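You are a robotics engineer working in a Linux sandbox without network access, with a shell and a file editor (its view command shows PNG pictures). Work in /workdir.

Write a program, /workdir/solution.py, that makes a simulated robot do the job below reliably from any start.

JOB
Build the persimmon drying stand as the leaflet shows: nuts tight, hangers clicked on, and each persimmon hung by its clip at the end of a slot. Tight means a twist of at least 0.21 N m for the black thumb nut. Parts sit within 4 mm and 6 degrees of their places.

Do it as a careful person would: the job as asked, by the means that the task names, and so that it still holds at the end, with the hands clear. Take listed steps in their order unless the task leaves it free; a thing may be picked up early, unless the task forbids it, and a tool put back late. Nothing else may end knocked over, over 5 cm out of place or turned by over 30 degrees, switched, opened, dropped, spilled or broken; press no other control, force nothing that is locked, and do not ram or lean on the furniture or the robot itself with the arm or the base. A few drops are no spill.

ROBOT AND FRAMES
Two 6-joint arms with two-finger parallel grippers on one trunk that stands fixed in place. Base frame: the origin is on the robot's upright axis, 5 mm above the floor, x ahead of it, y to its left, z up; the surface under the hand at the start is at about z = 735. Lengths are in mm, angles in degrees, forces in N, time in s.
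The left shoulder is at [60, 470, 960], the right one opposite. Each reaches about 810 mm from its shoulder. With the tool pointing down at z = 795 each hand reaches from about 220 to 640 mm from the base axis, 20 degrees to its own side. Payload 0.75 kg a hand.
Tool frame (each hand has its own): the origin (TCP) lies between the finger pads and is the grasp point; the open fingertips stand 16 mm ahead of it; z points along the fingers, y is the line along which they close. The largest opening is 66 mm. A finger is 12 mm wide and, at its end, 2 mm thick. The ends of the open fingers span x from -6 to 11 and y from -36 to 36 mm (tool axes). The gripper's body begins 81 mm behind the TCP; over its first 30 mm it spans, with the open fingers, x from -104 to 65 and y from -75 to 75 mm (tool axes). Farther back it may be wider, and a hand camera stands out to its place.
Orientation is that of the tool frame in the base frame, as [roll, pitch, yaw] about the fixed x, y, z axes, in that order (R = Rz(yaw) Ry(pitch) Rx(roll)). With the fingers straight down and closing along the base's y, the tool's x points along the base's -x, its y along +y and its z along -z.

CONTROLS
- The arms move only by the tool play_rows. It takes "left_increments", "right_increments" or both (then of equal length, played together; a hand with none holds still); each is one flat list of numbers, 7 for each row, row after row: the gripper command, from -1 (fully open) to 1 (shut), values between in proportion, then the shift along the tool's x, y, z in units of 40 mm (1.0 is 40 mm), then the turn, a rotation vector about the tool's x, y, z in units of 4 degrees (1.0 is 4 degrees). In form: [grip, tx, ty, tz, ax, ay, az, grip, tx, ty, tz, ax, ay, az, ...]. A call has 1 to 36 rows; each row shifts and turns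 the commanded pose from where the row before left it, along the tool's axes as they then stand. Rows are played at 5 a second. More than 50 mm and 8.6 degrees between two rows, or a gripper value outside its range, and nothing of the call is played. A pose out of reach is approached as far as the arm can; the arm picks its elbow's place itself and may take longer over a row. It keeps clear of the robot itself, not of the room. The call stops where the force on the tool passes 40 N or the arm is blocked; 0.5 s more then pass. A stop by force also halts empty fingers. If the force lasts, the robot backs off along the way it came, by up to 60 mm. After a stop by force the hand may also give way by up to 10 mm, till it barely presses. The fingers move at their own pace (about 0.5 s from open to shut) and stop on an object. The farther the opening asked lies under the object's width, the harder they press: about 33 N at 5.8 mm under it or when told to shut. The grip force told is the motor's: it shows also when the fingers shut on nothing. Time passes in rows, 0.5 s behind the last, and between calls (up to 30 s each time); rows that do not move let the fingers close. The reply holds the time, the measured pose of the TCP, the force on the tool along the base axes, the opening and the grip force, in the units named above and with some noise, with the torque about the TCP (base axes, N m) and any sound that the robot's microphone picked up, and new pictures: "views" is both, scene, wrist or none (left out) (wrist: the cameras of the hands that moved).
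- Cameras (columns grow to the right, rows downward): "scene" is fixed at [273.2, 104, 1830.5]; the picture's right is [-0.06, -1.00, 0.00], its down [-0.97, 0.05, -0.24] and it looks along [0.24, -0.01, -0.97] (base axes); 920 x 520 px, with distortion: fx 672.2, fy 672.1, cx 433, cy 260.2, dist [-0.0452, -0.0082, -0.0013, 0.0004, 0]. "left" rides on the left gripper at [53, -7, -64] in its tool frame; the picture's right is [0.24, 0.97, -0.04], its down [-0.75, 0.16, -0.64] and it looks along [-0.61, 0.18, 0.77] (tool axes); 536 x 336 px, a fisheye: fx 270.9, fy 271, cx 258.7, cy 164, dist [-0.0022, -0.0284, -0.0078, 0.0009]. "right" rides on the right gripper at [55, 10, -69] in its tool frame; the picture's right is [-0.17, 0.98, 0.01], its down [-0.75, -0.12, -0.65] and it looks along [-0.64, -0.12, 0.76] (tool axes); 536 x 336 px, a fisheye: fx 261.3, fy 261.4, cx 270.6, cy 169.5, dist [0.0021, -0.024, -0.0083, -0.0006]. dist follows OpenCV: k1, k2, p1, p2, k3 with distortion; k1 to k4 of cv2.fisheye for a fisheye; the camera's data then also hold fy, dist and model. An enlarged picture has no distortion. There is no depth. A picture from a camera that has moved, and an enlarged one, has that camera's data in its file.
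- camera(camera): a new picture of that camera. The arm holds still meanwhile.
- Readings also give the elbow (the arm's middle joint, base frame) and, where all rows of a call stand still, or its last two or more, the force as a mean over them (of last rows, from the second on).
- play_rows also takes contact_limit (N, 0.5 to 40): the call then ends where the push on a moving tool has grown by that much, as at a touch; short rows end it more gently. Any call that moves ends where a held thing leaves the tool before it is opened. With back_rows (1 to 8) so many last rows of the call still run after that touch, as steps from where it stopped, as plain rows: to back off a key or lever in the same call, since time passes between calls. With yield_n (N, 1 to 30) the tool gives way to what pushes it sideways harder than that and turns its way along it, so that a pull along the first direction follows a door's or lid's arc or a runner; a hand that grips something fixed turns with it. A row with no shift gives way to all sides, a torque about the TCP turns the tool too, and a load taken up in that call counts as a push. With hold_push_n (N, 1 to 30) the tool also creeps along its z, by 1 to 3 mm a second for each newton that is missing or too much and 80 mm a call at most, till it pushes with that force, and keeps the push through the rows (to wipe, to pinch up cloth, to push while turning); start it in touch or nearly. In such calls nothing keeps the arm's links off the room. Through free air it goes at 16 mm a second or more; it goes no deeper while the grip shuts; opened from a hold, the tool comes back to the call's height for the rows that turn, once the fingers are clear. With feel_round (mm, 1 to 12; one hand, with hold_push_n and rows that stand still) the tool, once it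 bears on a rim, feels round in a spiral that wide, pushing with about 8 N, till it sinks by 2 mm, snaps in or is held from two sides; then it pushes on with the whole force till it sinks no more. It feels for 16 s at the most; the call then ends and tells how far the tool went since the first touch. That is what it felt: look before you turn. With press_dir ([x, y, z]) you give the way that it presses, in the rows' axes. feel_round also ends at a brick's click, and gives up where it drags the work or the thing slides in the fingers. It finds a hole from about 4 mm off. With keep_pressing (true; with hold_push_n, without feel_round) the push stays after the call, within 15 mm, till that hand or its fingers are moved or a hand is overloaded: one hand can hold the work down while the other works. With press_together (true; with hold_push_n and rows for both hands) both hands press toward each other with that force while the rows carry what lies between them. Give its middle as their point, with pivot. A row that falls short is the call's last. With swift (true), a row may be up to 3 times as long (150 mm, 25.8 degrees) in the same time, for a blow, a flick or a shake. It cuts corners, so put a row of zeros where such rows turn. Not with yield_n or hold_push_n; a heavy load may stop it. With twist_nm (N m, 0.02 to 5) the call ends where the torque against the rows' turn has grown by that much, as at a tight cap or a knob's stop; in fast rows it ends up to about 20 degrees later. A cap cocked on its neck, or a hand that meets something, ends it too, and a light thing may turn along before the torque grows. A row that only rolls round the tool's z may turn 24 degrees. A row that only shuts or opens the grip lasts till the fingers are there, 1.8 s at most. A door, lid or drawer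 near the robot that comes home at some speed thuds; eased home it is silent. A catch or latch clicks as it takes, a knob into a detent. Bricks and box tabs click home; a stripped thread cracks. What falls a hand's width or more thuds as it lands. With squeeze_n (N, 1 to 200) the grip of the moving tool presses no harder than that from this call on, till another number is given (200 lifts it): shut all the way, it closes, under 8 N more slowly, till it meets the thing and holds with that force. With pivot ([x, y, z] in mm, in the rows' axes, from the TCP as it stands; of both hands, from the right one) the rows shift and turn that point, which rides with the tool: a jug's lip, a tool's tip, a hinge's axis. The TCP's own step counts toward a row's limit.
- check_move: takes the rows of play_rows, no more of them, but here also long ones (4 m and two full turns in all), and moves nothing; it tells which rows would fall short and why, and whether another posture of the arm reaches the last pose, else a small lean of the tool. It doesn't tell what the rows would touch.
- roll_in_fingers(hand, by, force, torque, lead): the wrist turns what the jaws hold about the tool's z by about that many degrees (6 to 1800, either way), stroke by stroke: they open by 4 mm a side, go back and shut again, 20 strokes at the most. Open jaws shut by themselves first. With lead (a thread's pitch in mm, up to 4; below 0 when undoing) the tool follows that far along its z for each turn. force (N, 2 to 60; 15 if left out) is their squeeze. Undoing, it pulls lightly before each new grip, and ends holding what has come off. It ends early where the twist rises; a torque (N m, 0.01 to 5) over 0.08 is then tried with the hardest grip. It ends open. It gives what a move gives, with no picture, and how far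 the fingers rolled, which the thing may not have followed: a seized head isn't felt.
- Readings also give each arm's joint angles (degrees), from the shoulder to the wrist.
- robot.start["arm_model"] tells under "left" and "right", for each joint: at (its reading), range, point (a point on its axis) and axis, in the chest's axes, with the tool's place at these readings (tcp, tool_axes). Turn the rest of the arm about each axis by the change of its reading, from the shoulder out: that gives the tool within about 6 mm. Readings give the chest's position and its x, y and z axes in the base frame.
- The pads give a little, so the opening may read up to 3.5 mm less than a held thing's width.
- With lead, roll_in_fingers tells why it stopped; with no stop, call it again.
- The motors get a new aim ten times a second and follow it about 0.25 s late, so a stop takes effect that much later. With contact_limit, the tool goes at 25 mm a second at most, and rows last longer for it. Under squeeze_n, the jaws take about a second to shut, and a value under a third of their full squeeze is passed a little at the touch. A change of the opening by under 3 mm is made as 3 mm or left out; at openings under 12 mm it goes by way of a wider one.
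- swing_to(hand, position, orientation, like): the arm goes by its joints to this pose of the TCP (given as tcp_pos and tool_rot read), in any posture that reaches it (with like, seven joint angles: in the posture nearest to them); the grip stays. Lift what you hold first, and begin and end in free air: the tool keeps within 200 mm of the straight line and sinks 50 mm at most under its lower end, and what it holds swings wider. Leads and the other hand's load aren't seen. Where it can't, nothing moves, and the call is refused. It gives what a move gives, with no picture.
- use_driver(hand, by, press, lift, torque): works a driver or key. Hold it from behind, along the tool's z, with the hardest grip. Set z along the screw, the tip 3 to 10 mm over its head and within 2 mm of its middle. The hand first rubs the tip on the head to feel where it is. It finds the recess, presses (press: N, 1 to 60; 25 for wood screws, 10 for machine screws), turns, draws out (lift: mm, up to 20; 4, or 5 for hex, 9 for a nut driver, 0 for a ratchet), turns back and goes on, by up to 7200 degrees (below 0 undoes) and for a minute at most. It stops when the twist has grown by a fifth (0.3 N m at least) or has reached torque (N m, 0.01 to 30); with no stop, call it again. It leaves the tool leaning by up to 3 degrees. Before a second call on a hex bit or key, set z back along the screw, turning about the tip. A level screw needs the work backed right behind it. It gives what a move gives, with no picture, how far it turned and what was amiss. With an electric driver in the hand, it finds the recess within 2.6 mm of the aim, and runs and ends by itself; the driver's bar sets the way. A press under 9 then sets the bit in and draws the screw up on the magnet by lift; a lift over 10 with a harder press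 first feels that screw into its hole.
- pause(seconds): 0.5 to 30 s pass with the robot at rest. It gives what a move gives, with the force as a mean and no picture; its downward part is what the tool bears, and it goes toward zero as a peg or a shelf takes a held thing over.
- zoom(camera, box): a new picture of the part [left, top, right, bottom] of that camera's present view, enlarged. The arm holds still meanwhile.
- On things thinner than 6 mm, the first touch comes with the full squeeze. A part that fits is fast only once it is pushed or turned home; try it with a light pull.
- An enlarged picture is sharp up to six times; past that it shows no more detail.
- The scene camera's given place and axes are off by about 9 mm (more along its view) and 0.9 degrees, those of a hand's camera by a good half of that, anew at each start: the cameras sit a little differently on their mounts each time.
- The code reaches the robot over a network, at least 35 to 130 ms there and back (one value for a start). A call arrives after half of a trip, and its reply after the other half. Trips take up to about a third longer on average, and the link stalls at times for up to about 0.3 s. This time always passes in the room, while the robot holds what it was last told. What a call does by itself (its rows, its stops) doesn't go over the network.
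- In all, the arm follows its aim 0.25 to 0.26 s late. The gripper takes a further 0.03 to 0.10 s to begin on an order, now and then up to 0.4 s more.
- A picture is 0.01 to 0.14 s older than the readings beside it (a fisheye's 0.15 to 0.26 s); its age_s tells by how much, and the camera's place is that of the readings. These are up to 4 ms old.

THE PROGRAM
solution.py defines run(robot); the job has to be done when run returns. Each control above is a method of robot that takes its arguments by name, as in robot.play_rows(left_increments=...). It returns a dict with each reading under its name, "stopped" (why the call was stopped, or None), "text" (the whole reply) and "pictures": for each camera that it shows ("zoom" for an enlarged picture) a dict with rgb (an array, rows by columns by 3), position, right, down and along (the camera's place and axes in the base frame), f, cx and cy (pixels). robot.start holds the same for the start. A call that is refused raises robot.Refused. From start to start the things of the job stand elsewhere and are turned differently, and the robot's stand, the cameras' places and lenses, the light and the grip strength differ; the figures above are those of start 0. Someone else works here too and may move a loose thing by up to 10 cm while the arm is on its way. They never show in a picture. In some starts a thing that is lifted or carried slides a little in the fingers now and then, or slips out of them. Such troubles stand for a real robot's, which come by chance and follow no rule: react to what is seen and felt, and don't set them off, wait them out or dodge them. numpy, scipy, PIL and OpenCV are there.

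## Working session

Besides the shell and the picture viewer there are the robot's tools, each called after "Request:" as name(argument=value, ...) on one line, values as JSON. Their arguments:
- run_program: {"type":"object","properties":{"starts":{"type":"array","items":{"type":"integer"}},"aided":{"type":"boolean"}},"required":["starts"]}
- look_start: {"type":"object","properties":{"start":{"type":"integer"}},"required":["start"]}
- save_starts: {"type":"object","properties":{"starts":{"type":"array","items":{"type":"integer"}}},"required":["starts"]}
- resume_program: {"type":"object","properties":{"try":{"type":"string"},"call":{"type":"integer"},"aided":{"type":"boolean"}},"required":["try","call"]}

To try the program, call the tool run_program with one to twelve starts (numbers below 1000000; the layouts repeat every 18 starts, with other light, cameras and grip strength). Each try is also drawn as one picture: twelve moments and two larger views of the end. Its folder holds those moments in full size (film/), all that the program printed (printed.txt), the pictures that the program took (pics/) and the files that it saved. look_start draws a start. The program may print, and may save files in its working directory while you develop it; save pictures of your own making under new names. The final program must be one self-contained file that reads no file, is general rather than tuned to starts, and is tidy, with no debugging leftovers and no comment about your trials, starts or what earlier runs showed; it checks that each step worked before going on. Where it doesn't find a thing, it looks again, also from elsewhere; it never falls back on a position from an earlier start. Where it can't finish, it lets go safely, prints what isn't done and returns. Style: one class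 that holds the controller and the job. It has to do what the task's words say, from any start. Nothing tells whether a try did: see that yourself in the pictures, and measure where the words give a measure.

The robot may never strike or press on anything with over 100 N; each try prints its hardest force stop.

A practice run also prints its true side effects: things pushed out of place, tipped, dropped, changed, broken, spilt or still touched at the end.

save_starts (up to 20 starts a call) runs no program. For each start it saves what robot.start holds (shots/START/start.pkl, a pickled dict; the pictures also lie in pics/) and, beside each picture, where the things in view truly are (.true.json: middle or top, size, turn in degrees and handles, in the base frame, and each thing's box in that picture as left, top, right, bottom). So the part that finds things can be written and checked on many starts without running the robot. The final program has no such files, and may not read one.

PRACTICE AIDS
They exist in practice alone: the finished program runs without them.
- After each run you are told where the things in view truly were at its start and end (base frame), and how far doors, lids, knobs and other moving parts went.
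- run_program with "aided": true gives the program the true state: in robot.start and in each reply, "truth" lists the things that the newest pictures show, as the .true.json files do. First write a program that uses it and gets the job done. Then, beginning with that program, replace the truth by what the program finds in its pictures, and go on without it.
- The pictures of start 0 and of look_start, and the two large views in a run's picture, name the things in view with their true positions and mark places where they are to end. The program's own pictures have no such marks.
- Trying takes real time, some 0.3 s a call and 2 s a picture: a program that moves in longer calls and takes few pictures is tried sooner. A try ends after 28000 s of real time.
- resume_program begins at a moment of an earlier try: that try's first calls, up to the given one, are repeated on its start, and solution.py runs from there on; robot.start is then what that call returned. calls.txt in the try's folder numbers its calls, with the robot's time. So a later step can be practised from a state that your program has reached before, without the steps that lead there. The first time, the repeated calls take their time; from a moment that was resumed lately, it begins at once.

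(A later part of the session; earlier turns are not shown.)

View /workdir/tmp/a.jpg

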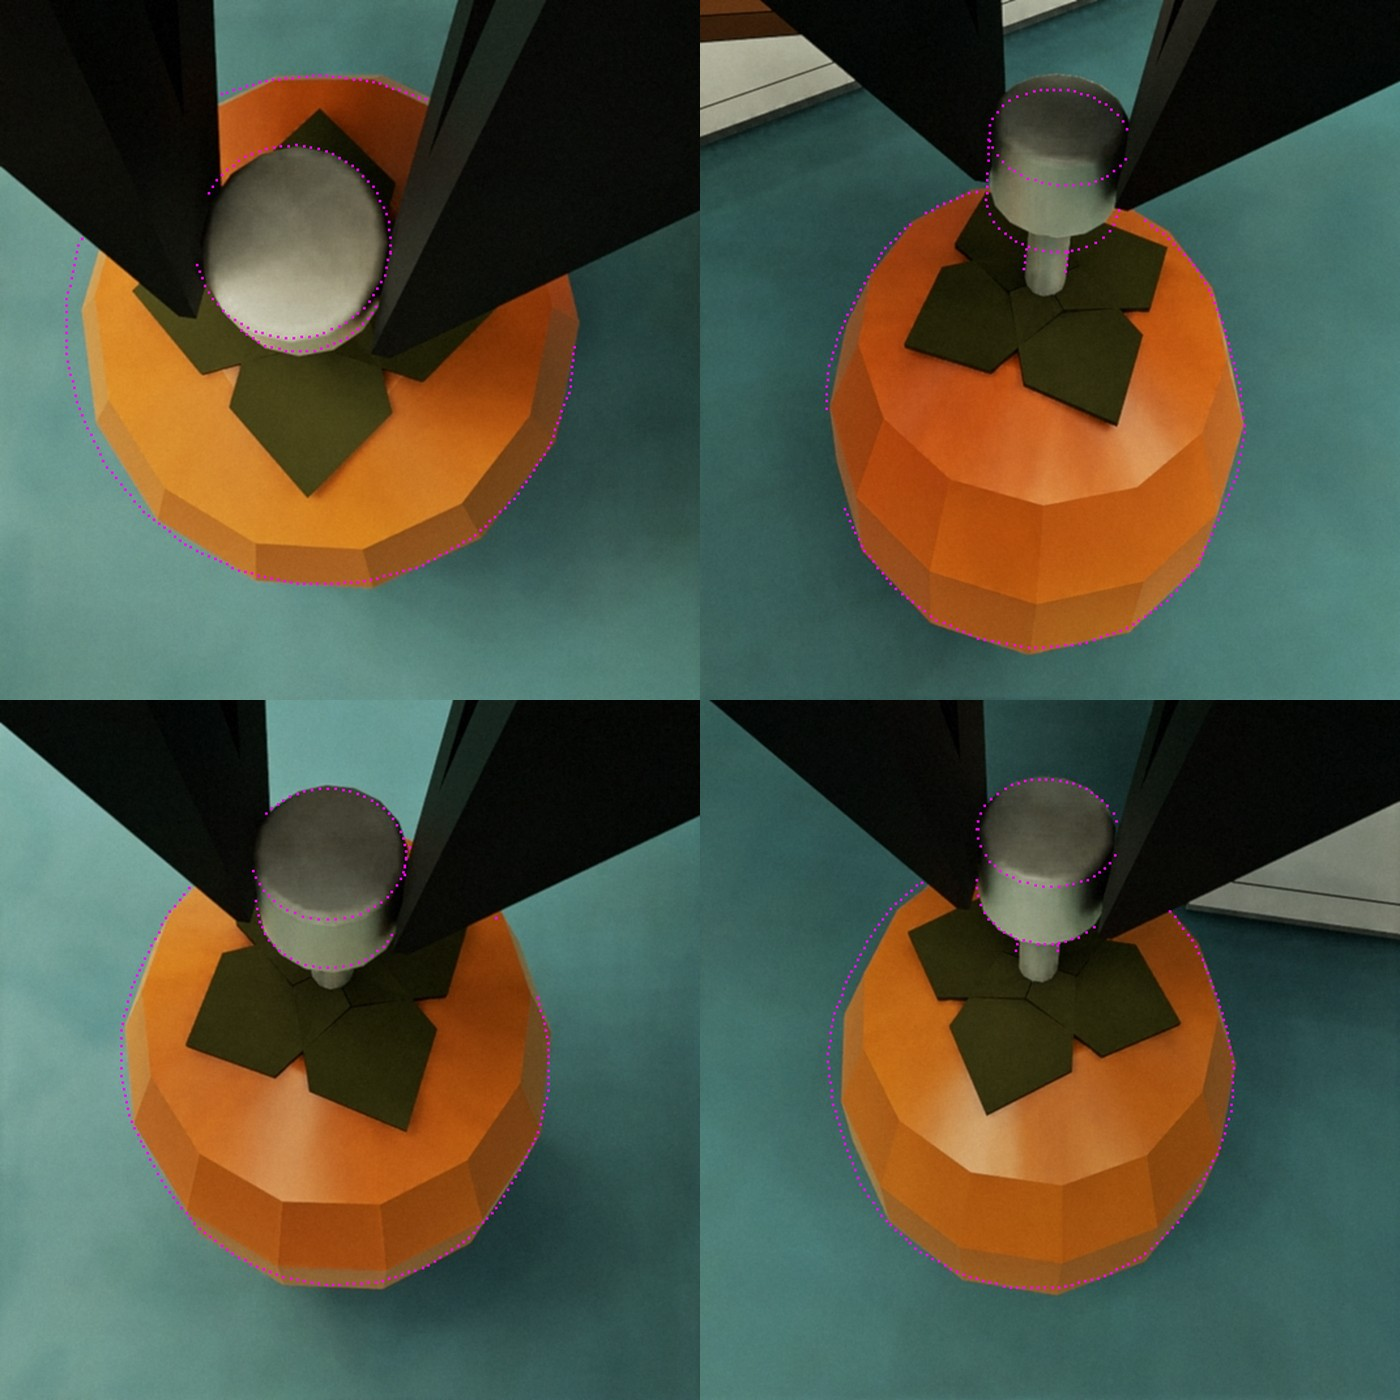

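```bash
cd /workdir && wc -l src/*.py && cat src/10_geo.py src/20_shapes.py
```

```text
  170 src/10_geo.py
  124 src/20_shapes.py
  144 src/30_vision.py
  198 src/40_state.py
  218 src/50_seeing.py
  202 src/60_moving.py
  169 src/70_handling.py
  224 src/80_job.py
    3 src/90_run.py
 1452 total
"""Builds the persimmon drying stand: posts, beam, thumb nuts, hangers and persimmons.

One Kalman filter holds the places of all parts and cameras and the errors of the joint readings. It is fed by
fitting the parts' edges to the pictures. Lengths are in mm, angles in degrees, forces in N.
"""
from functools import lru_cache
from itertools import product

import cv2
import numpy as np
from scipy.spatial import ConvexHull
from scipy.spatial.transform import Rotation

RAD = np.pi / 180
X, Y, UP = np.eye(3)


# ---------------------------------------------------------------------------------------------------- poses

def unit(v):
    v = np.asarray(v, float)
    return v / np.maximum(np.linalg.norm(v, axis=-1, keepdims=True), 1e-12)


def turn(vector):
    """Rotation matrix of a rotation vector."""
    return cv2.Rodrigues(RAD * np.asarray(vector, float))[0]


def turn_of(matrix):
    """Rotation vector of a rotation or a pose."""
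    return Rotation.from_matrix(matrix[:3, :3]).as_rotvec(degrees=True)


def pose(position=(0, 0, 0), rotation=None):
    out = np.eye(4)
    out[:3, 3] = position
    if rotation is not None:
        out[:3, :3] = rotation
    return out


def flat_pose(x, y, z, yaw=0.0):
    return pose((x, y, z), turn(yaw * UP))


def inverse(T):
    return pose(-T[:3, :3].T @ T[:3, 3], T[:3, :3].T)


def carry(T, points):
    return np.asarray(points, float) @ T[:3, :3].T + T[:3, 3]


def shifted(T, shift):
    return pose(shift) @ T


def yaw_of(T):
    return np.degrees(np.arctan2(T[1, 0], T[0, 0]))


def tilt_of(T):
    return np.degrees(np.arccos(np.clip(T[2, 2], -1, 1)))


def wrap(angle, period=360.0):
    return (angle + period / 2) % period - period / 2


def gap(A, B):
    """Distance and angle between two poses."""
    cosine = ((A[:3, :3] * B[:3, :3]).sum() - 1) / 2
    return np.linalg.norm(A[:3, 3] - B[:3, 3]), np.degrees(np.arccos(np.clip(cosine, -1, 1)))


def blend(A, B, t):
    return pose(A[:3, 3] + t * (B[:3, 3] - A[:3, 3]), A[:3, :3] @ turn(t * turn_of(A[:3, :3].T @ B[:3, :3])))


def tool_axes(heading, lean=0.0, bank=0.0):
    """Fingers down and closing across the heading, their tips leaning out along it and banked to its left."""
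    return turn(heading * UP) @ turn(bank * X) @ turn((180 - lean) * Y)


def ramp(value, low, high):
    return np.clip((value - low) / (high - low), 0, 1)


# ----------------------------------------------------------------------------------------------------- arms

SIDE = {'left': 1, 'right': -1}
OTHER = {'left': 'right', 'right': 'left'}
SHOULDER = {hand: np.array([60.0, 470.0 * side, 960.0]) for hand, side in SIDE.items()}
LINKS = np.array([[0, 0, 0], [59.7, 0, 300], [300, 0, 0], [0, 0, 0], [199.8, 0, 0], [0, 0, 0]])
AXES = np.array([UP, Y, Y, X, Y, X])
ZERO = np.array([0, 0, 90.0, 0, 0, 0])
FLANGE = turn(90 * Y)
LIMITS = np.array([[-150, -60, 24, -95, 12, -168], [150, 68, 150, 95, 120, 168]])
STOPS = np.array([[-170, -100, 8, -170, 5, -174], [170, 69.4, 170, 170, 125, 174]])
# How far the command runs ahead of a joint that turns backward or forward against its friction.
SLACK = np.array([[-0.12, -2.7, -0.7, -0.1, -0.2, -0.1], [0.12, -0.25, -0.1, 0.1, 0.2, 0.1]])
STIR = np.array([0.03, 0.15, 0.08, 0.1, 0.1, 0.15])  # the least turn that is worth asking of each joint
STIFFNESS = np.array([2.9, 4.6, 4.0, 1.5, 2.0, 0.5])  # N m per degree


def chain(hand, q):
    """Tool pose, and each joint's point and axis, at these joint angles."""
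    R, p, points, axes = np.eye(3), SHOULDER[hand], [], []
    for angle, axis, link in zip(q - ZERO, AXES, LINKS):
        points.append(p)
        axes.append(R @ axis)
        R = R @ turn(axis * angle)
        p = p + R @ link
    return pose(p, R @ FLANGE), np.array(points), np.array(axes)


def forward(hand, q):
    return chain(hand, q)[0]


def backward(hand, T):
    """Joint angles for tool poses, elbow up and wrist bent down; the arm is stretched toward a pose out of reach."""
    w = T[..., :3, 3] - LINKS[4, 0] * T[..., :3, 2] - SHOULDER[hand]
    upper, fore, d = np.linalg.norm(LINKS[1]), LINKS[2, 0], np.linalg.norm(w, axis=-1)
    crook = np.arctan2(LINKS[1, 0], LINKS[1, 2])
    q1 = np.arctan2(w[..., 1], w[..., 0])
    q2 = np.arccos(w[..., 2] / d) - np.arccos(np.minimum((upper**2 + d * d - fore**2) / (2 * upper * d), 1)) - crook
    q3 = np.arccos(np.clip((d * d - upper**2 - fore**2) / (2 * upper * fore), -1, 1)) + crook
    undone = Rotation.from_euler('zy', np.column_stack([np.ravel(-q1), np.ravel(np.pi / 2 - q2 - q3)])).as_matrix()
    W = undone.reshape(*w.shape, 3) @ T[..., :3, :3] @ FLANGE.T
    return np.degrees(np.stack([q1, q2, q3, np.arctan2(W[..., 1, 0], -W[..., 2, 0]),
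                                np.arccos(np.clip(W[..., 0, 0], -1, 1)), np.arctan2(W[..., 0, 1], W[..., 0, 2])], -1))


def levelled(hand, q, up):
    """A posture near by, with the wrist in the same place, in which this direction of the tool points up."""
    T = forward(hand, q)
    axis = np.cross(up, T[2, :3])
    R = turn(np.degrees(np.arctan2(np.linalg.norm(axis), up @ T[2, :3])) * unit(axis))
    return np.clip(backward(hand, T @ pose(LINKS[4, 0] * (R[:, 2] - UP), R)), *STOPS)


def strain(q):
    """How awkward postures are; endless beyond the joints' limits."""
    room = np.minimum(q - LIMITS[0], LIMITS[1] - q)
    return np.where(room > 0, np.exp(-np.abs(room) / [10, 6, 18, 15, 14, 8]), np.inf).sum(-1)


def jacobian(hand, q, point):
    """Shift of a point that rides with the tool, and the tool's turn, for a degree of each joint."""
    _, points, axes = chain(hand, q)
    return np.vstack([RAD * np.cross(axes, point - points).T, axes.T])


def burden(hand, q):
    """The shoulder's sag and friction grow with the arm's reach."""
    return np.array([1, np.linalg.norm((carry(forward(hand, q), -100 * UP) - SHOULDER[hand])[:2]) / 500, 1, 1, 1, 1])


def give(hand, q, force):
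    """How far the command has to lie beyond the joints for the tool to press with a force."""
    return jacobian(hand, q, forward(hand, q)[:3, 3])[:3].T @ force / (1000 * RAD * STIFFNESS)


def read_pose(reply, hand):
    rotation = Rotation.from_euler('xyz', reply[hand + '_tool_rot'], degrees=True)
    return pose(reply[hand + '_tcp_pos'], rotation.as_matrix())


# --------------------------------------------------------------------------------------------------- shapes

AIR, PALE, BROWN, ORANGE, GREEN, BLACK, HOLE, WHITE, STEEL, FINGER, HIDDEN = range(11)


def solid(corners, material):
    """A convex body: its corners, face planes, and edges with the normals of their two faces."""
    corners = np.asarray(corners, float)
    hull = ConvexHull(corners)
    planes, edges, normals = hull.equations, [], []
    for i, neighbours in enumerate(hull.neighbors):
        for k, j in enumerate(neighbours):
            if i < j and planes[i, :3] @ planes[j, :3] < 0.9995:
                edges.append(np.delete(hull.simplices[i], k))
                normals.append(planes[[i, j], :3])
    middle = (corners.min(0) + corners.max(0)) / 2
    return dict(corners=corners, triangles=corners[hull.simplices], planes=np.unique(planes.round(5), axis=0),
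                edges=np.array(edges), normals=np.array(normals), material=material, middle=middle,
                radius=np.linalg.norm(corners - middle, axis=1).max())


def box(length, width, low, high, material, x=0.0):
    return solid(list(product((x - length / 2, x + length / 2), (-width / 2, width / 2), (low, high))), material)


def lathe(rings, sides, material, x=0.0):
    """A body through regular polygons, given as (height, radius)."""
    angles = (np.arange(sides) + 0.5) * 2 * np.pi / sides
    return solid([(x + r * np.cos(a), r * np.sin(a), z) for z, r in rings for a in angles], material)


def skin(solids, spacing):
    """Points all over some bodies."""
    points = []
    for a, b, c in np.concatenate([s['triangles'] for s in solids]):
        n = int(max(np.linalg.norm([b - a, c - a, c - b], axis=1)) / spacing) + 1
        points += [a + (i * (b - a) + j * (c - a)) / n for i in range(n + 1) for j in range(n + 1 - i)]
    points = np.array(points)
    thinned = points[np.unique(np.round(points / spacing), axis=0, return_index=True)[1]]
    return np.concatenate([thinned] + [s['corners'] for s in solids])


# The kit at its nominal size; the filter finds the common scale.
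SPAN, PITCH = 135.0, 72.0
SOLE_TOP, TENON, POST_TOP, STUD = 26.0, 21.3, 104.0, 31.2
BEAM_TOP, NOTCH_FLOOR, NOTCH = 22.0, 17.0, 30.0
PLATE_LOW, PLATE_TOP, SLOT_END, HANGER_END = 15.1, 19.1, 46.5, 72.4
STEM, HEAD_LOW, HEAD_TOP = 2.5, 66.0, 76.0
LANDS = [-155] + [k * PITCH + s * NOTCH / 2 for k in (-1, 0, 1) for s in (-1, 1)] + [155]
PRONG = [(SLOT_END, 3.1, PLATE_TOP), (62.5, 3.1, PLATE_TOP), (HANGER_END, 7.1, PLATE_LOW + 1),
         (HANGER_END, 14, PLATE_LOW + 1), (62.5, 14, PLATE_TOP), (SLOT_END, 14, PLATE_TOP)]
LEG = [(17.9, 0), (17.9, PLATE_LOW), (14.4, PLATE_LOW), (14.4, 3), (16.5, 0)]
STUD_TOP = POST_TOP + STUD
SHAPES = {
    'sole': [box(330, 160, 0, SOLE_TOP, BROWN)]
    + [box(21, 21, SOLE_TOP - 1, SOLE_TOP + 0.03, HOLE, s * SPAN) for s in (-1, 1)],
    'block': [box(120, 70, 0, 26, BROWN)],
    'post': [lathe([(-TENON, 11.6), (1.8 - TENON, 14.1), (0, 14.1)], 4, PALE), box(26, 26, 0, POST_TOP, PALE),
             lathe([(POST_TOP, 3.7), (STUD_TOP - 3, 3.9), (STUD_TOP, 1.8)], 16, STEEL)],
    'beam': [box(310, 28, 0, NOTCH_FLOOR, PALE)]
    + [box(b - a, 28, NOTCH_FLOOR, BEAM_TOP, PALE, (a + b) / 2) for a, b in zip(LANDS[::2], LANDS[1::2])]
    + [lathe([(BEAM_TOP - 1, 4.6), (BEAM_TOP + 0.03, 4.6)], 16, HOLE, s * SPAN) for s in (-1, 1)],
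    'nut': [lathe([(4, 15.05), (16, 15.05)], 10, BLACK), lathe([(15, 4.4), (16.03, 4.4)], 16, HOLE),
            lathe([(0, 9), (4, 9)], 16, STEEL)],
    'hanger': [box(2 * SLOT_END, 28, PLATE_LOW, PLATE_TOP, GREEN), box(26.2, 16.2, PLATE_TOP, 32.2, GREEN)]
    + [solid([(s * x, y, z) for x, z in LEG for y in (-14, 14)], GREEN) for s in (-1, 1)]
    + [solid([(s * x, t * y, z) for x, y, top in PRONG for z in (PLATE_LOW, top)], GREEN)
       for s, t in product((-1, 1), repeat=2)],
    'persimmon': [lathe([(0, 11.6), (6.7, 23.4), (18, 27.8), (31, 28), (44, 23.3), (49.5, 10)], 28, ORANGE),
                  lathe([(45, 21), (48, 21), (51, 4)], 8, HIDDEN),
                  lathe([(50, STEM), (HEAD_LOW, STEM)], 12, WHITE),
                  lathe([(HEAD_LOW, 7.42), (HEAD_TOP, 7.42)], 20, WHITE)],
}

TIP = 16.0
# Cross-sections of a finger in the tool's frame: z, and the ranges of x and of y outward from half the opening.
SECTIONS = [(TIP, (-1.5, 8.5), (-0.1, 1.5)), (-18, (-14.3, 15), (3.4, 16.7)), (-33, (-21, 35), (5, 25)),
            (-46, (-21, 35), (6, 26)), (-85, (-18, 22), (8, 28))]
FINGERS = {s: [solid([(x, s * y, z) for z, xs, ys in sections for x in xs for y in ys], material)
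               for sections, material in ((SECTIONS[:2], FINGER), (SECTIONS[1:], HIDDEN))] for s in (-1, 1)}
PALM = [box(64, 150, -115, -81, HIDDEN), box(70, 80, -215, -115, HIDDEN), box(72, 50, -150, -81, HIDDEN, -70)]
BRACKET = [box(38, 52, -100, -60, HIDDEN, 50)]
PLINTH = ([box(400, 1400, 600, 836, HIDDEN, 3)], np.eye(4))
LIMB = [box(1, 1, 0, 1, HIDDEN)]
FINGER_SKIN = {s: skin(finger, 6) for s, finger in FINGERS.items()}
PALM_SKIN = skin(PALM + BRACKET, 14)
SKINS = {kind: skin(solids, 8) for kind, solids in SHAPES.items()}


def distance(bodies, points, far=60.0):
    """How near the points come to (solids, placement) pairs; below zero if one is inside."""
    least = far
    for solids, T in bodies:
        inner, scale = carry(np.linalg.inv(T), points), np.linalg.norm(T[:3, 0])
        for s in solids:
            near = inner[((inner - s['middle'])**2).sum(1) < (s['radius'] + max(least, 0))**2]
            if len(near):
                least = min(least, scale * (near @ s['planes'][:, :3].T + s['planes'][:, 3]).max(1).min())
    return least


def cast(bodies, rays):
    """First hit of each ray from the origin on (solids, placement) pairs: range, normal and material."""
    reach, normal, material = np.full(len(rays), 1e6), np.zeros((len(rays), 3)), np.zeros(len(rays), int)
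    for solids, T in bodies:
        back = np.linalg.inv(T)
        eye, ways = back[:3, 3], rays @ back[:3, :3].T
        square = (ways * ways).sum(1)
        for s in solids:
            to = s['middle'] - eye
            near = np.flatnonzero(to @ to - (ways @ to)**2 / square < s['radius']**2)
            if not len(near):
                continue
            slope = ways[near] @ s['planes'][:, :3].T
            slope[np.abs(slope) < 1e-9] = 1e-9
            t = -(s['planes'][:, :3] @ eye + s['planes'][:, 3]) / slope
            enter = np.where(slope < 0, t, -1e9)
            face, first = enter.argmax(1), enter.max(1)
            hit = (first < np.where(slope > 0, t, 1e9).min(1)) & (first > 0) & (first < reach[near])
            reach[near[hit]], material[near[hit]] = first[hit], s['material']
            normal[near[hit]] = unit(s['planes'][face[hit], :3] @ T[:3, :3].T)
    return reach, normal, material
```

```bash
cd /workdir && cat src/30_vision.py src/40_state.py
```

```text
# ------------------------------------------------------------------------------------------------- pictures

def camera_pose(picture):
    u, _, vt = np.linalg.svd(np.column_stack([picture['right'], picture['down'], picture['along']]))
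    return pose(picture['position'], u @ vt)


def project(lens, points):
    """Pixels of points that are given in the camera's frame."""
    x, y, z = np.moveaxis(np.asarray(points, float), -1, 0)
    if lens.get('model') == 'fisheye':
        r = np.maximum(np.hypot(x, y), 1e-9)
        t = np.minimum(np.arctan2(r, z), 1.45)
        k = t * np.polyval([*lens['dist'][::-1], 1], t * t) / r
    else:
        k = 1 / np.maximum(z, 1.0)
        if lens.get('model') == 'radial':
            r2 = np.minimum((x * x + y * y) * k * k, 1.5)
            k = k * (1 + lens['dist'][0] * r2 + lens['dist'][1] * r2 * r2)
    return np.stack([lens['cx'] + lens['f'] * k * x, lens['cy'] + lens.get('fy', lens['f']) * k * y], -1)


def in_view(lens, points, border=3):
    pixels, size = project(lens, points), np.array(lens['rgb'].shape[1::-1])
    return (points[..., 2] > 15) & (pixels > border).all(-1) & (pixels < size - 1 - border).all(-1)


def colours_at(picture, pixels, blur):
    """The picture's colours at an array of rows of pixels, blurred over about that many pixels."""
    level = 2**int(np.clip(np.round(np.log2(blur)), 0, 3))
    blurred = picture.setdefault('blurred', {})
    if level not in blurred:
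        blurred[level] = cv2.GaussianBlur(picture['rgb'].astype(np.float32), (0, 0), 0.7 * level)
    return cv2.remap(blurred[level], pixels.astype(np.float32), None, cv2.INTER_LINEAR, borderMode=cv2.BORDER_REPLICATE)


def likeness(picture, colours, material):
    """How much colours look like a material."""
    r, g, b = np.moveaxis(colours, -1, 0)
    total, top = r + g + b + 12, np.maximum(np.maximum(r, g), b)
    light = top / picture['light']
    if material in (PALE, BROWN, ORANGE):
        return ramp((r - b) / total, 0.04, 0.12) * ramp((r - g) / total, -0.05, -0.01)
    if material == GREEN:
        return ramp((g - r) / total, 0.08, 0.16) * ramp((g - b) / total, 0.08, 0.17)
    if material == BLACK:
        return ramp(light, 0.62, 0.38) * ramp(np.abs(g - r) / total, 0.3, 0.15)
    if material in (HOLE, FINGER):
        return ramp(light, 1.1, 0.5)
    if material == WHITE:
        return ramp(np.minimum(np.minimum(r, g), b) / (top + 1), 0.55, 0.75) * ramp(light, 0.5, 0.9)
    return np.ones_like(r)


def fitness(picture, before, after, sides):
    """How well the colours on the two sides of edges (a row for each edge) go with the materials expected there."""
    out = np.ones(before.shape[:-1])
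    for pair in np.unique(sides, axis=0):
        rows = (sides == pair).all(1)
        for colours, own, opposite in ((before[rows], *pair), (after[rows], *pair[::-1])):
            if own != AIR:
                out[rows] *= 0.1 + 0.9 * likeness(picture, colours, own)
            elif opposite not in (STEEL, WHITE):
                out[rows] *= 1 - 0.55 * likeness(picture, colours, opposite)
    return out


def contrast(before, after):
    step = ((after - before)**2).sum(-1) / ((before + after).sum(-1) * 2 / 3 + 16)
    return step / (step + 0.36)


def outline(picture, solids, T, scenery=None, spacing=3.0, most=300):
    """Marks on a body's visible edges: the point, its pixel, the way across the edge and the materials on both sides."""
    eye, ends = np.linalg.inv(T)[:3, 3], []
    for s in solids:
        pairs = s['corners'][s['edges']]
        front = np.einsum('efk,ek->ef', s['normals'], eye - pairs[:, 0]) > 0
        sharp = (s['normals'][:, 0] * s['normals'][:, 1]).sum(1) < 0.6
        ends.append(pairs[(front[:, 0] != front[:, 1]) | (front.all(1) & sharp)])
    ends = np.concatenate(ends)
    seen = project(picture, carry(T, ends))
    count = np.clip(np.linalg.norm(seen[:, 1] - seen[:, 0], axis=1) / spacing, 1, 150).astype(int)
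    edge = np.repeat(np.arange(len(ends)), count)
    way = ends[edge, 1] - ends[edge, 0]
    points = ends[edge, 0] + np.concatenate([(np.arange(n) + 0.5) / n for n in count])[:, None] * way
    keep = some_of(np.flatnonzero(in_view(picture, carry(T, points))), 3 * most)
    there, ahead = carry(T, points[keep]), carry(T, points[keep] + 0.1 * unit(way[keep]))
    pixels = project(picture, there)
    across = unit(project(picture, ahead) - pixels)[:, ::-1] * [1, -1]
    beside = np.concatenate([pixels - 0.1 * across, pixels + 0.1 * across]) - [picture['cx'], picture['cy']]
    hits = cast(scenery or [(solids, T)], unit(np.column_stack([beside, np.full(len(beside), picture['f'])])))
    reach, normal, material = (a.reshape(2, len(there), *a.shape[1:]) for a in hits)
    if solids[0]['material'] == FINGER:
        material[material < FINGER] = AIR
    elif solids[0]['material'] != BLACK:
        material[(material == HIDDEN) & (reach > reach.min(0) + 3)] = AIR
    visible = (np.abs(reach.min(0) - np.linalg.norm(there, axis=1)) < 1) & (material != HIDDEN).all(0)
    visible &= ~((material == FINGER).any(0) & (material == BLACK).any(0))
    differs = (material[0] != material[1]) | (np.abs(reach[0] - reach[1]) > 2) | ((normal[0] * normal[1]).sum(1) < 0.8)
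    keep = some_of(np.flatnonzero(visible & differs), most)
    return dict(points=there[keep], pixels=pixels[keep], across=across[keep], sides=material[:, keep].T)


def some_of(items, most):
    return items[np.linspace(0, len(items) - 1, min(most, len(items))).astype(int)]


def edges_near(picture, marks, span):
    """For each mark the five likeliest edges within a span of pixels across it: their offsets and strengths."""
    coarse = max(1.0, span / 14)
    offsets = coarse * np.arange(-span / coarse - 3.5, span / coarse + 3.6, 0.5)
    at = marks['pixels'][:, None] + offsets[:, None] * marks['across'][:, None]
    along = coarse * marks['across'][:, None, ::-1] * [1, -1]
    line = sum(colours_at(picture, at + k * along, coarse) for k in (-1.2, 0, 1.2)) / 3
    step = np.linalg.norm(line[:, 8:-4] - line[:, 4:-8], axis=2)
    left, middle, right = step[:, :-2], step[:, 1:-1], step[:, 2:]
    peak = (middle >= left) & (middle > right)
    where = offsets[7:-7] + peak * coarse * 0.25 * (left - right) / np.minimum(left - 2 * middle + right, -1e-6)
    strength = peak * contrast(line[:, 5:-9], line[:, 9:-5])
    strength *= fitness(picture, line[:, 2:-12], line[:, 12:-2], marks['sides'])
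    best = np.argsort(-strength, axis=1)[:, :5]
    return np.take_along_axis(where, best, 1), np.take_along_axis(strength, best, 1)


def match_edges(slopes, where, strength, weight, wide, narrow, starts):
    """Finds the state, with a unit normal prior, that moves the marks onto edges.

    The tolerance of each mark shrinks from wide to narrow. Gives the best state that any of the starts leads to,
    its information matrix and how well each mark is met.
    """
    states, trust = starts, weight * np.minimum(1, 2 * strength.max(1))
    for t in np.linspace(0, 1.2, 11):
        sigma = wide * (narrow / wide)**min(t, 1)
        share = strength * np.exp(-0.5 * ((where - (states @ slopes.T)[..., None]) / sigma[:, None])**2)
        total = share.sum(2)
        pull = slopes.T * (trust * total / (total + 0.15) / sigma**2)[:, None]
        information = pull @ slopes + np.eye(slopes.shape[1])
        states = np.linalg.solve(information, pull @ ((share * where).sum(2) / (total + 1e-9))[..., None])[..., 0]
    met = (strength * np.exp(-0.5 * ((where - (states @ slopes.T)[..., None]) / (1.7 * narrow[:, None]))**2)).max(2)
    best = np.argmax(met @ weight / weight.sum() - 0.004 * (states**2).sum(1))
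    return states[best], information[best], met[best]


# -------------------------------------------------------------------------------------------------- the job

COUNT = {'sole': 1, 'beam': 1, 'persimmon': 6, 'post': 2, 'block': 1, 'hanger': 3, 'nut': 2}
# The turn about its upright axis after which a part looks the same.
PERIOD = {'sole': 180, 'beam': 180, 'persimmon': 15, 'post': 90, 'block': 180, 'hanger': 180, 'nut': 36}
TABLE_HEIGHT = 738.0
WORK_AREA = np.array([[195.0, -570.0], [830.0, 570.0]])
ON_TABLE = np.array([1, 1, 0.02, 0.01, 0.01, 1])
IN_HAND = np.array([0.7, 0.2, 0.7, 0.5, 1.2, 0.5])
SLIP = np.array([4, 0.3, 4, 1.5, 10, 1.5])
HOME = np.array([350.0, 0.0])
MAKESHIFT = 5.0  # the cost of a grip that only serves to bring a part nearer
# Where parts may be pinched: the point, the line along which the fingers close, the width, and a cost.
GRIPS = {
    'post': [((0, 0, z), axis, 26, cost) for z, cost in ((55, 0), (72, 0.2), (88, 0.5)) for axis in (X, Y)],
    'beam': [((0, 0, 11), Y, 28, 0)],
    'nut': [((0, 0, 8.5), turn(a * UP) @ X, 28.5, 0) for a in range(0, 180, 36)],
    'hanger': [((0, 0, 26.5), X, 26, 0), ((0, 0, 26.5), Y, 16, 0)] + [((x, 0, 15), Y, 28, MAKESHIFT) for x in (-52, -32, 32, 52)],
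    'persimmon': [((0, 0, 73), turn(a * UP) @ X, 15, 0) for a in range(0, 180, 15)],
}
PAD = np.array([3.0, 0.0, 12.0])  # the point of the tool with which the fingers pinch
FRUIT_SQUEEZE = 7.0
STROKE, LEAD = 324.0, 1.3  # the wrist's turn from grip to grip, and a nut's way for each full turn
TIGHT = 0.37  # N m as read, with the wrist's friction and a margin in it
GAPE = 16.0  # how much wider than a part the fingers open
BACK_OFF = pose(-50 * UP)
LIFT = 38 * UP
# Views from above all things for the left hand, mirrored for the right: x, y, height, heading, lean, bank.
SURVEY = [(400, 170, 240, -35, 25, 0), (430, 340, 250, -10, 0, 0), (350, 330, 250, 0, 35, 0),
          (370, 20, 230, 0, 15, -28), (400, 200, 240, 55, 0, 0), (440, 260, 230, -30, -25, 0),
          (520, 250, 240, -85, 10, 20), (500, 330, 240, -150, -5, 0)]


def kind_of(name):
    return name.split()[0]


@lru_cache
def grips(kind, scale, down):
    """Ways to hold a part for which this direction is down: poses of the tool in its frame, widths and costs."""
    out = []
    for (point, axis, width, cost), sign, lean in product(GRIPS[kind], (-1, 1), range(-70, 71, 5)):
        across = sign * axis
        if abs(across @ down) < 0.35:
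            along = turn(lean * across) @ unit(down - (across @ down) * across)
            R = np.column_stack([np.cross(across, along), across, along])
            pad = PAD * UP if kind == 'nut' else PAD
            out.append((pose(scale * np.array(point) - R @ pad, R), scale * width, cost + (lean / 55)**2))
    return out


class StandBuilder:
    """Controller and job. A step that does not work out raises RuntimeError, and is tried again from a fresh look."""

    def __init__(self, robot):
        self.robot, self.reply = robot, robot.start
        self.lenses = robot.start['pictures']
        self.random = np.random.default_rng(0)
        self.joints = {hand: backward(hand, read_pose(robot.start, hand)) for hand in SIDE}
        self.aim = dict(self.joints)
        self.slack = {hand: SLACK.copy() for hand in SIDE}
        self.sense = {hand: np.zeros(6, int) for hand in SIDE}  # 1 for the joints that last turned forward
        self.jaws = {hand: -1.0 for hand in SIDE}
        self.bias = {hand: np.zeros(6) for hand in SIDE}
        self.last_view = {hand: forward(hand, self.joints[hand]) for hand in SIDE}
        self.scale = 1.0
        self.fitted = {}
        self.clicked = False
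        self.parts = [kind if n == 1 else f'{kind} {i + 1}' for kind, n in COUNT.items() for i in range(n)]
        frames = ['table', 'scene camera', *self.parts]
        frames += [hand + piece for hand in SIDE for piece in ('', ' shoulder', ' camera', ' joints')]
        self.slot = {name: slice(6 * i + 1, 6 * i + 7) for i, name in enumerate(frames)}
        self.covariance = 1e-6 * np.eye(6 * len(frames) + 1)
        self.corrections = np.zeros(len(self.covariance))
        self.parent, self.local = {}, {}
        self.put('table', None, flat_pose(0, 0, TABLE_HEIGHT))
        self.put('scene camera', None, camera_pose(self.lenses['scene']))
        for hand in SIDE:
            self.put(hand + ' shoulder', None, pose(SHOULDER[hand]))
            self.put(hand + ' camera', hand, inverse(read_pose(robot.start, hand)) @ camera_pose(self.lenses[hand]))
        self.doubt_everything()

    # ---- what is known: a tree of frames, each with six entries in the filter's state; entry 0 is the kit's scale

    def put(self, name, parent, local, spread=0.0):
        """Sets a frame anew, at a pose in its parent."""
        self.parent[name], self.local[name] = parent, local
        self.covariance[self.slot[name]] = self.covariance[:, self.slot[name]] = 0
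        self.doubt(name, np.maximum(spread, 1e-3))

    def doubt(self, name, spread):
        """A frame may have shifted and turned by about that much, in its parent's axes; a held part turns at the pads."""
        T = self.local.get(name, np.eye(4))
        effect = np.kron(np.eye(2), T[:3, :3].T)
        if name in self.parts and self.parent[name] in SIDE:
            effect[:3, 3:] = RAD * np.cross(carry(inverse(T), PAD), T[:3, :3]).T
        self.covariance[self.slot[name], self.slot[name]] += effect @ np.diag(np.ones(6) * spread)**2 @ effect.T

    def doubt_everything(self):
        self.covariance = 1e-6 * np.eye(len(self.covariance))
        self.covariance[0, 0] = 0.05**2
        self.doubt('table', [0, 0, 8, 0.05, 0.05, 0])
        self.doubt('scene camera', [10, 10, 12, 0.9, 0.9, 0.9])
        for hand in SIDE:
            self.put(hand, hand + ' shoulder', np.eye(4))
            self.doubt(hand + ' shoulder', [5, 4, 3, 0.5, 0.5, 0])
            self.doubt(hand + ' joints', [0.9, 0.6, 0.8, 2.5, 2.5, 3])
            self.doubt(hand + ' camera', [5, 5, 5, 0.5, 0.5, 0.5])
        for name in self.known():
            self.doubt(name, 20 * ON_TABLE + (kind_of(name) == 'post'))

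    def forget(self, name):
        self.parent.pop(name, None)

    def known(self, kind=None):
        return [name for name in self.parts if name in self.parent and kind in (None, kind_of(name))]

    def remember(self):
        return dict(self.parent), dict(self.local), dict(self.bias), self.scale, self.corrections, self.covariance.copy()

    def recall(self, memory):
        self.parent, self.local, self.bias = (dict(table) for table in memory[:3])
        self.scale, self.corrections, self.covariance = memory[3], memory[4], memory[5].copy()

    def correct(self, change):
        self.scale += change[0]
        self.corrections = self.corrections + change
        for name in self.local:
            step = change[self.slot[name]]
            self.local[name] = self.local[name] @ pose(step[:3], turn(step[3:]))
        for hand in SIDE:
            self.bias[hand] = self.bias[hand] + change[self.slot[hand + ' joints']]

    def drift(self, joints):
        """What the joints' biases don't explain of a hand's place changes as the hand moves."""
        for hand in SIDE:
            now = forward(hand, joints[hand])
            shift, angle = gap(now, self.last_view[hand])
            kept = np.exp(-shift / 200 - angle / 60)
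            self.last_view[hand], self.local[hand] = now, blend(np.eye(4), self.local[hand], kept)
            self.covariance[self.slot[hand]] *= kept
            self.covariance[:, self.slot[hand]] *= kept
            self.doubt(hand, np.sqrt(1 - kept**2) * np.repeat([0.6, 0.15], 3) + np.repeat([0.06, 0.04], 3))

    def where(self, name, joints=None):
        if name in SIDE:
            return self.mounting(name) @ forward(name, (joints or self.joints)[name] + self.bias[name]) @ self.local[name]
        return self.where(self.parent[name], joints) @ self.local[name] if self.parent[name] else self.local[name]

    def mounting(self, hand):
        return self.local[hand + ' shoulder'] @ pose(-SHOULDER[hand])

    def angles(self, hand, T):
        """The joint readings at which a hand truly has this pose."""
        return backward(hand, inverse(self.mounting(hand)) @ T @ inverse(self.local[hand])) - self.bias[hand]

    def twists(self, name, joints):
        """How a frame moves for each entry of the state: shift at the base's origin, and turn in radians."""
        out = self.twists(self.parent[name], joints) if self.parent[name] else np.zeros((6, len(self.covariance)))
        if name in SIDE:
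            _, points, axes = chain(name, joints[name] + self.bias[name])
            out[:, self.slot[name + ' joints']] = RAD * np.vstack([np.cross(points, axes).T, axes.T])
        T = self.where(name, joints)
        R = T[:3, :3]
        out[:, self.slot[name]] = np.block([[R, RAD * np.cross(T[:3, 3], R.T).T], [0 * R, RAD * R]])
        return out

    def sized(self, T):
        return pose(T[:3, 3], self.scale * T[:3, :3])

    def point(self, name, nominal):
        """Where points of a part's nominal shape are."""
        return carry(self.sized(self.where(name)), nominal)

    def bodies(self, names, moment=None):
        """The solids of parts and hands with their placements, now or at the moment of a picture."""
        out = []
        for name in names:
            T = self.where(name, moment and moment['joints'])
            if name in SIDE:
                opening = moment['openings'][name] if moment else self.opening(name)
                out += [(FINGERS[s], T @ pose(s * opening / 2 * Y)) for s in FINGERS]
            else:
                out.append((SHAPES[kind_of(name)], self.sized(T)))
        return out

    def scenery(self, picture):
        """All that may hide something in a picture, in its camera's frame."""
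        joints, bodies = picture['joints'], self.bodies([*self.known(), *SIDE], picture)
        for hand in SIDE:
            bodies.append((PALM if picture['camera'] == hand + ' camera' else PALM + BRACKET, self.where(hand, joints)))
            points = carry(self.mounting(hand), chain(hand, joints[hand] + self.bias[hand])[1])
            for a, b in zip(points[1:3], points[2:4]):
                across = 85 * unit(np.cross(b - a, UP))
                bodies.append((LIMB, pose(a, np.column_stack([across, np.cross(unit(b - a), across), b - a]))))
        view = inverse(self.where(picture['camera'], joints))
        return [(solids, view @ T) for solids, T in bodies]
```

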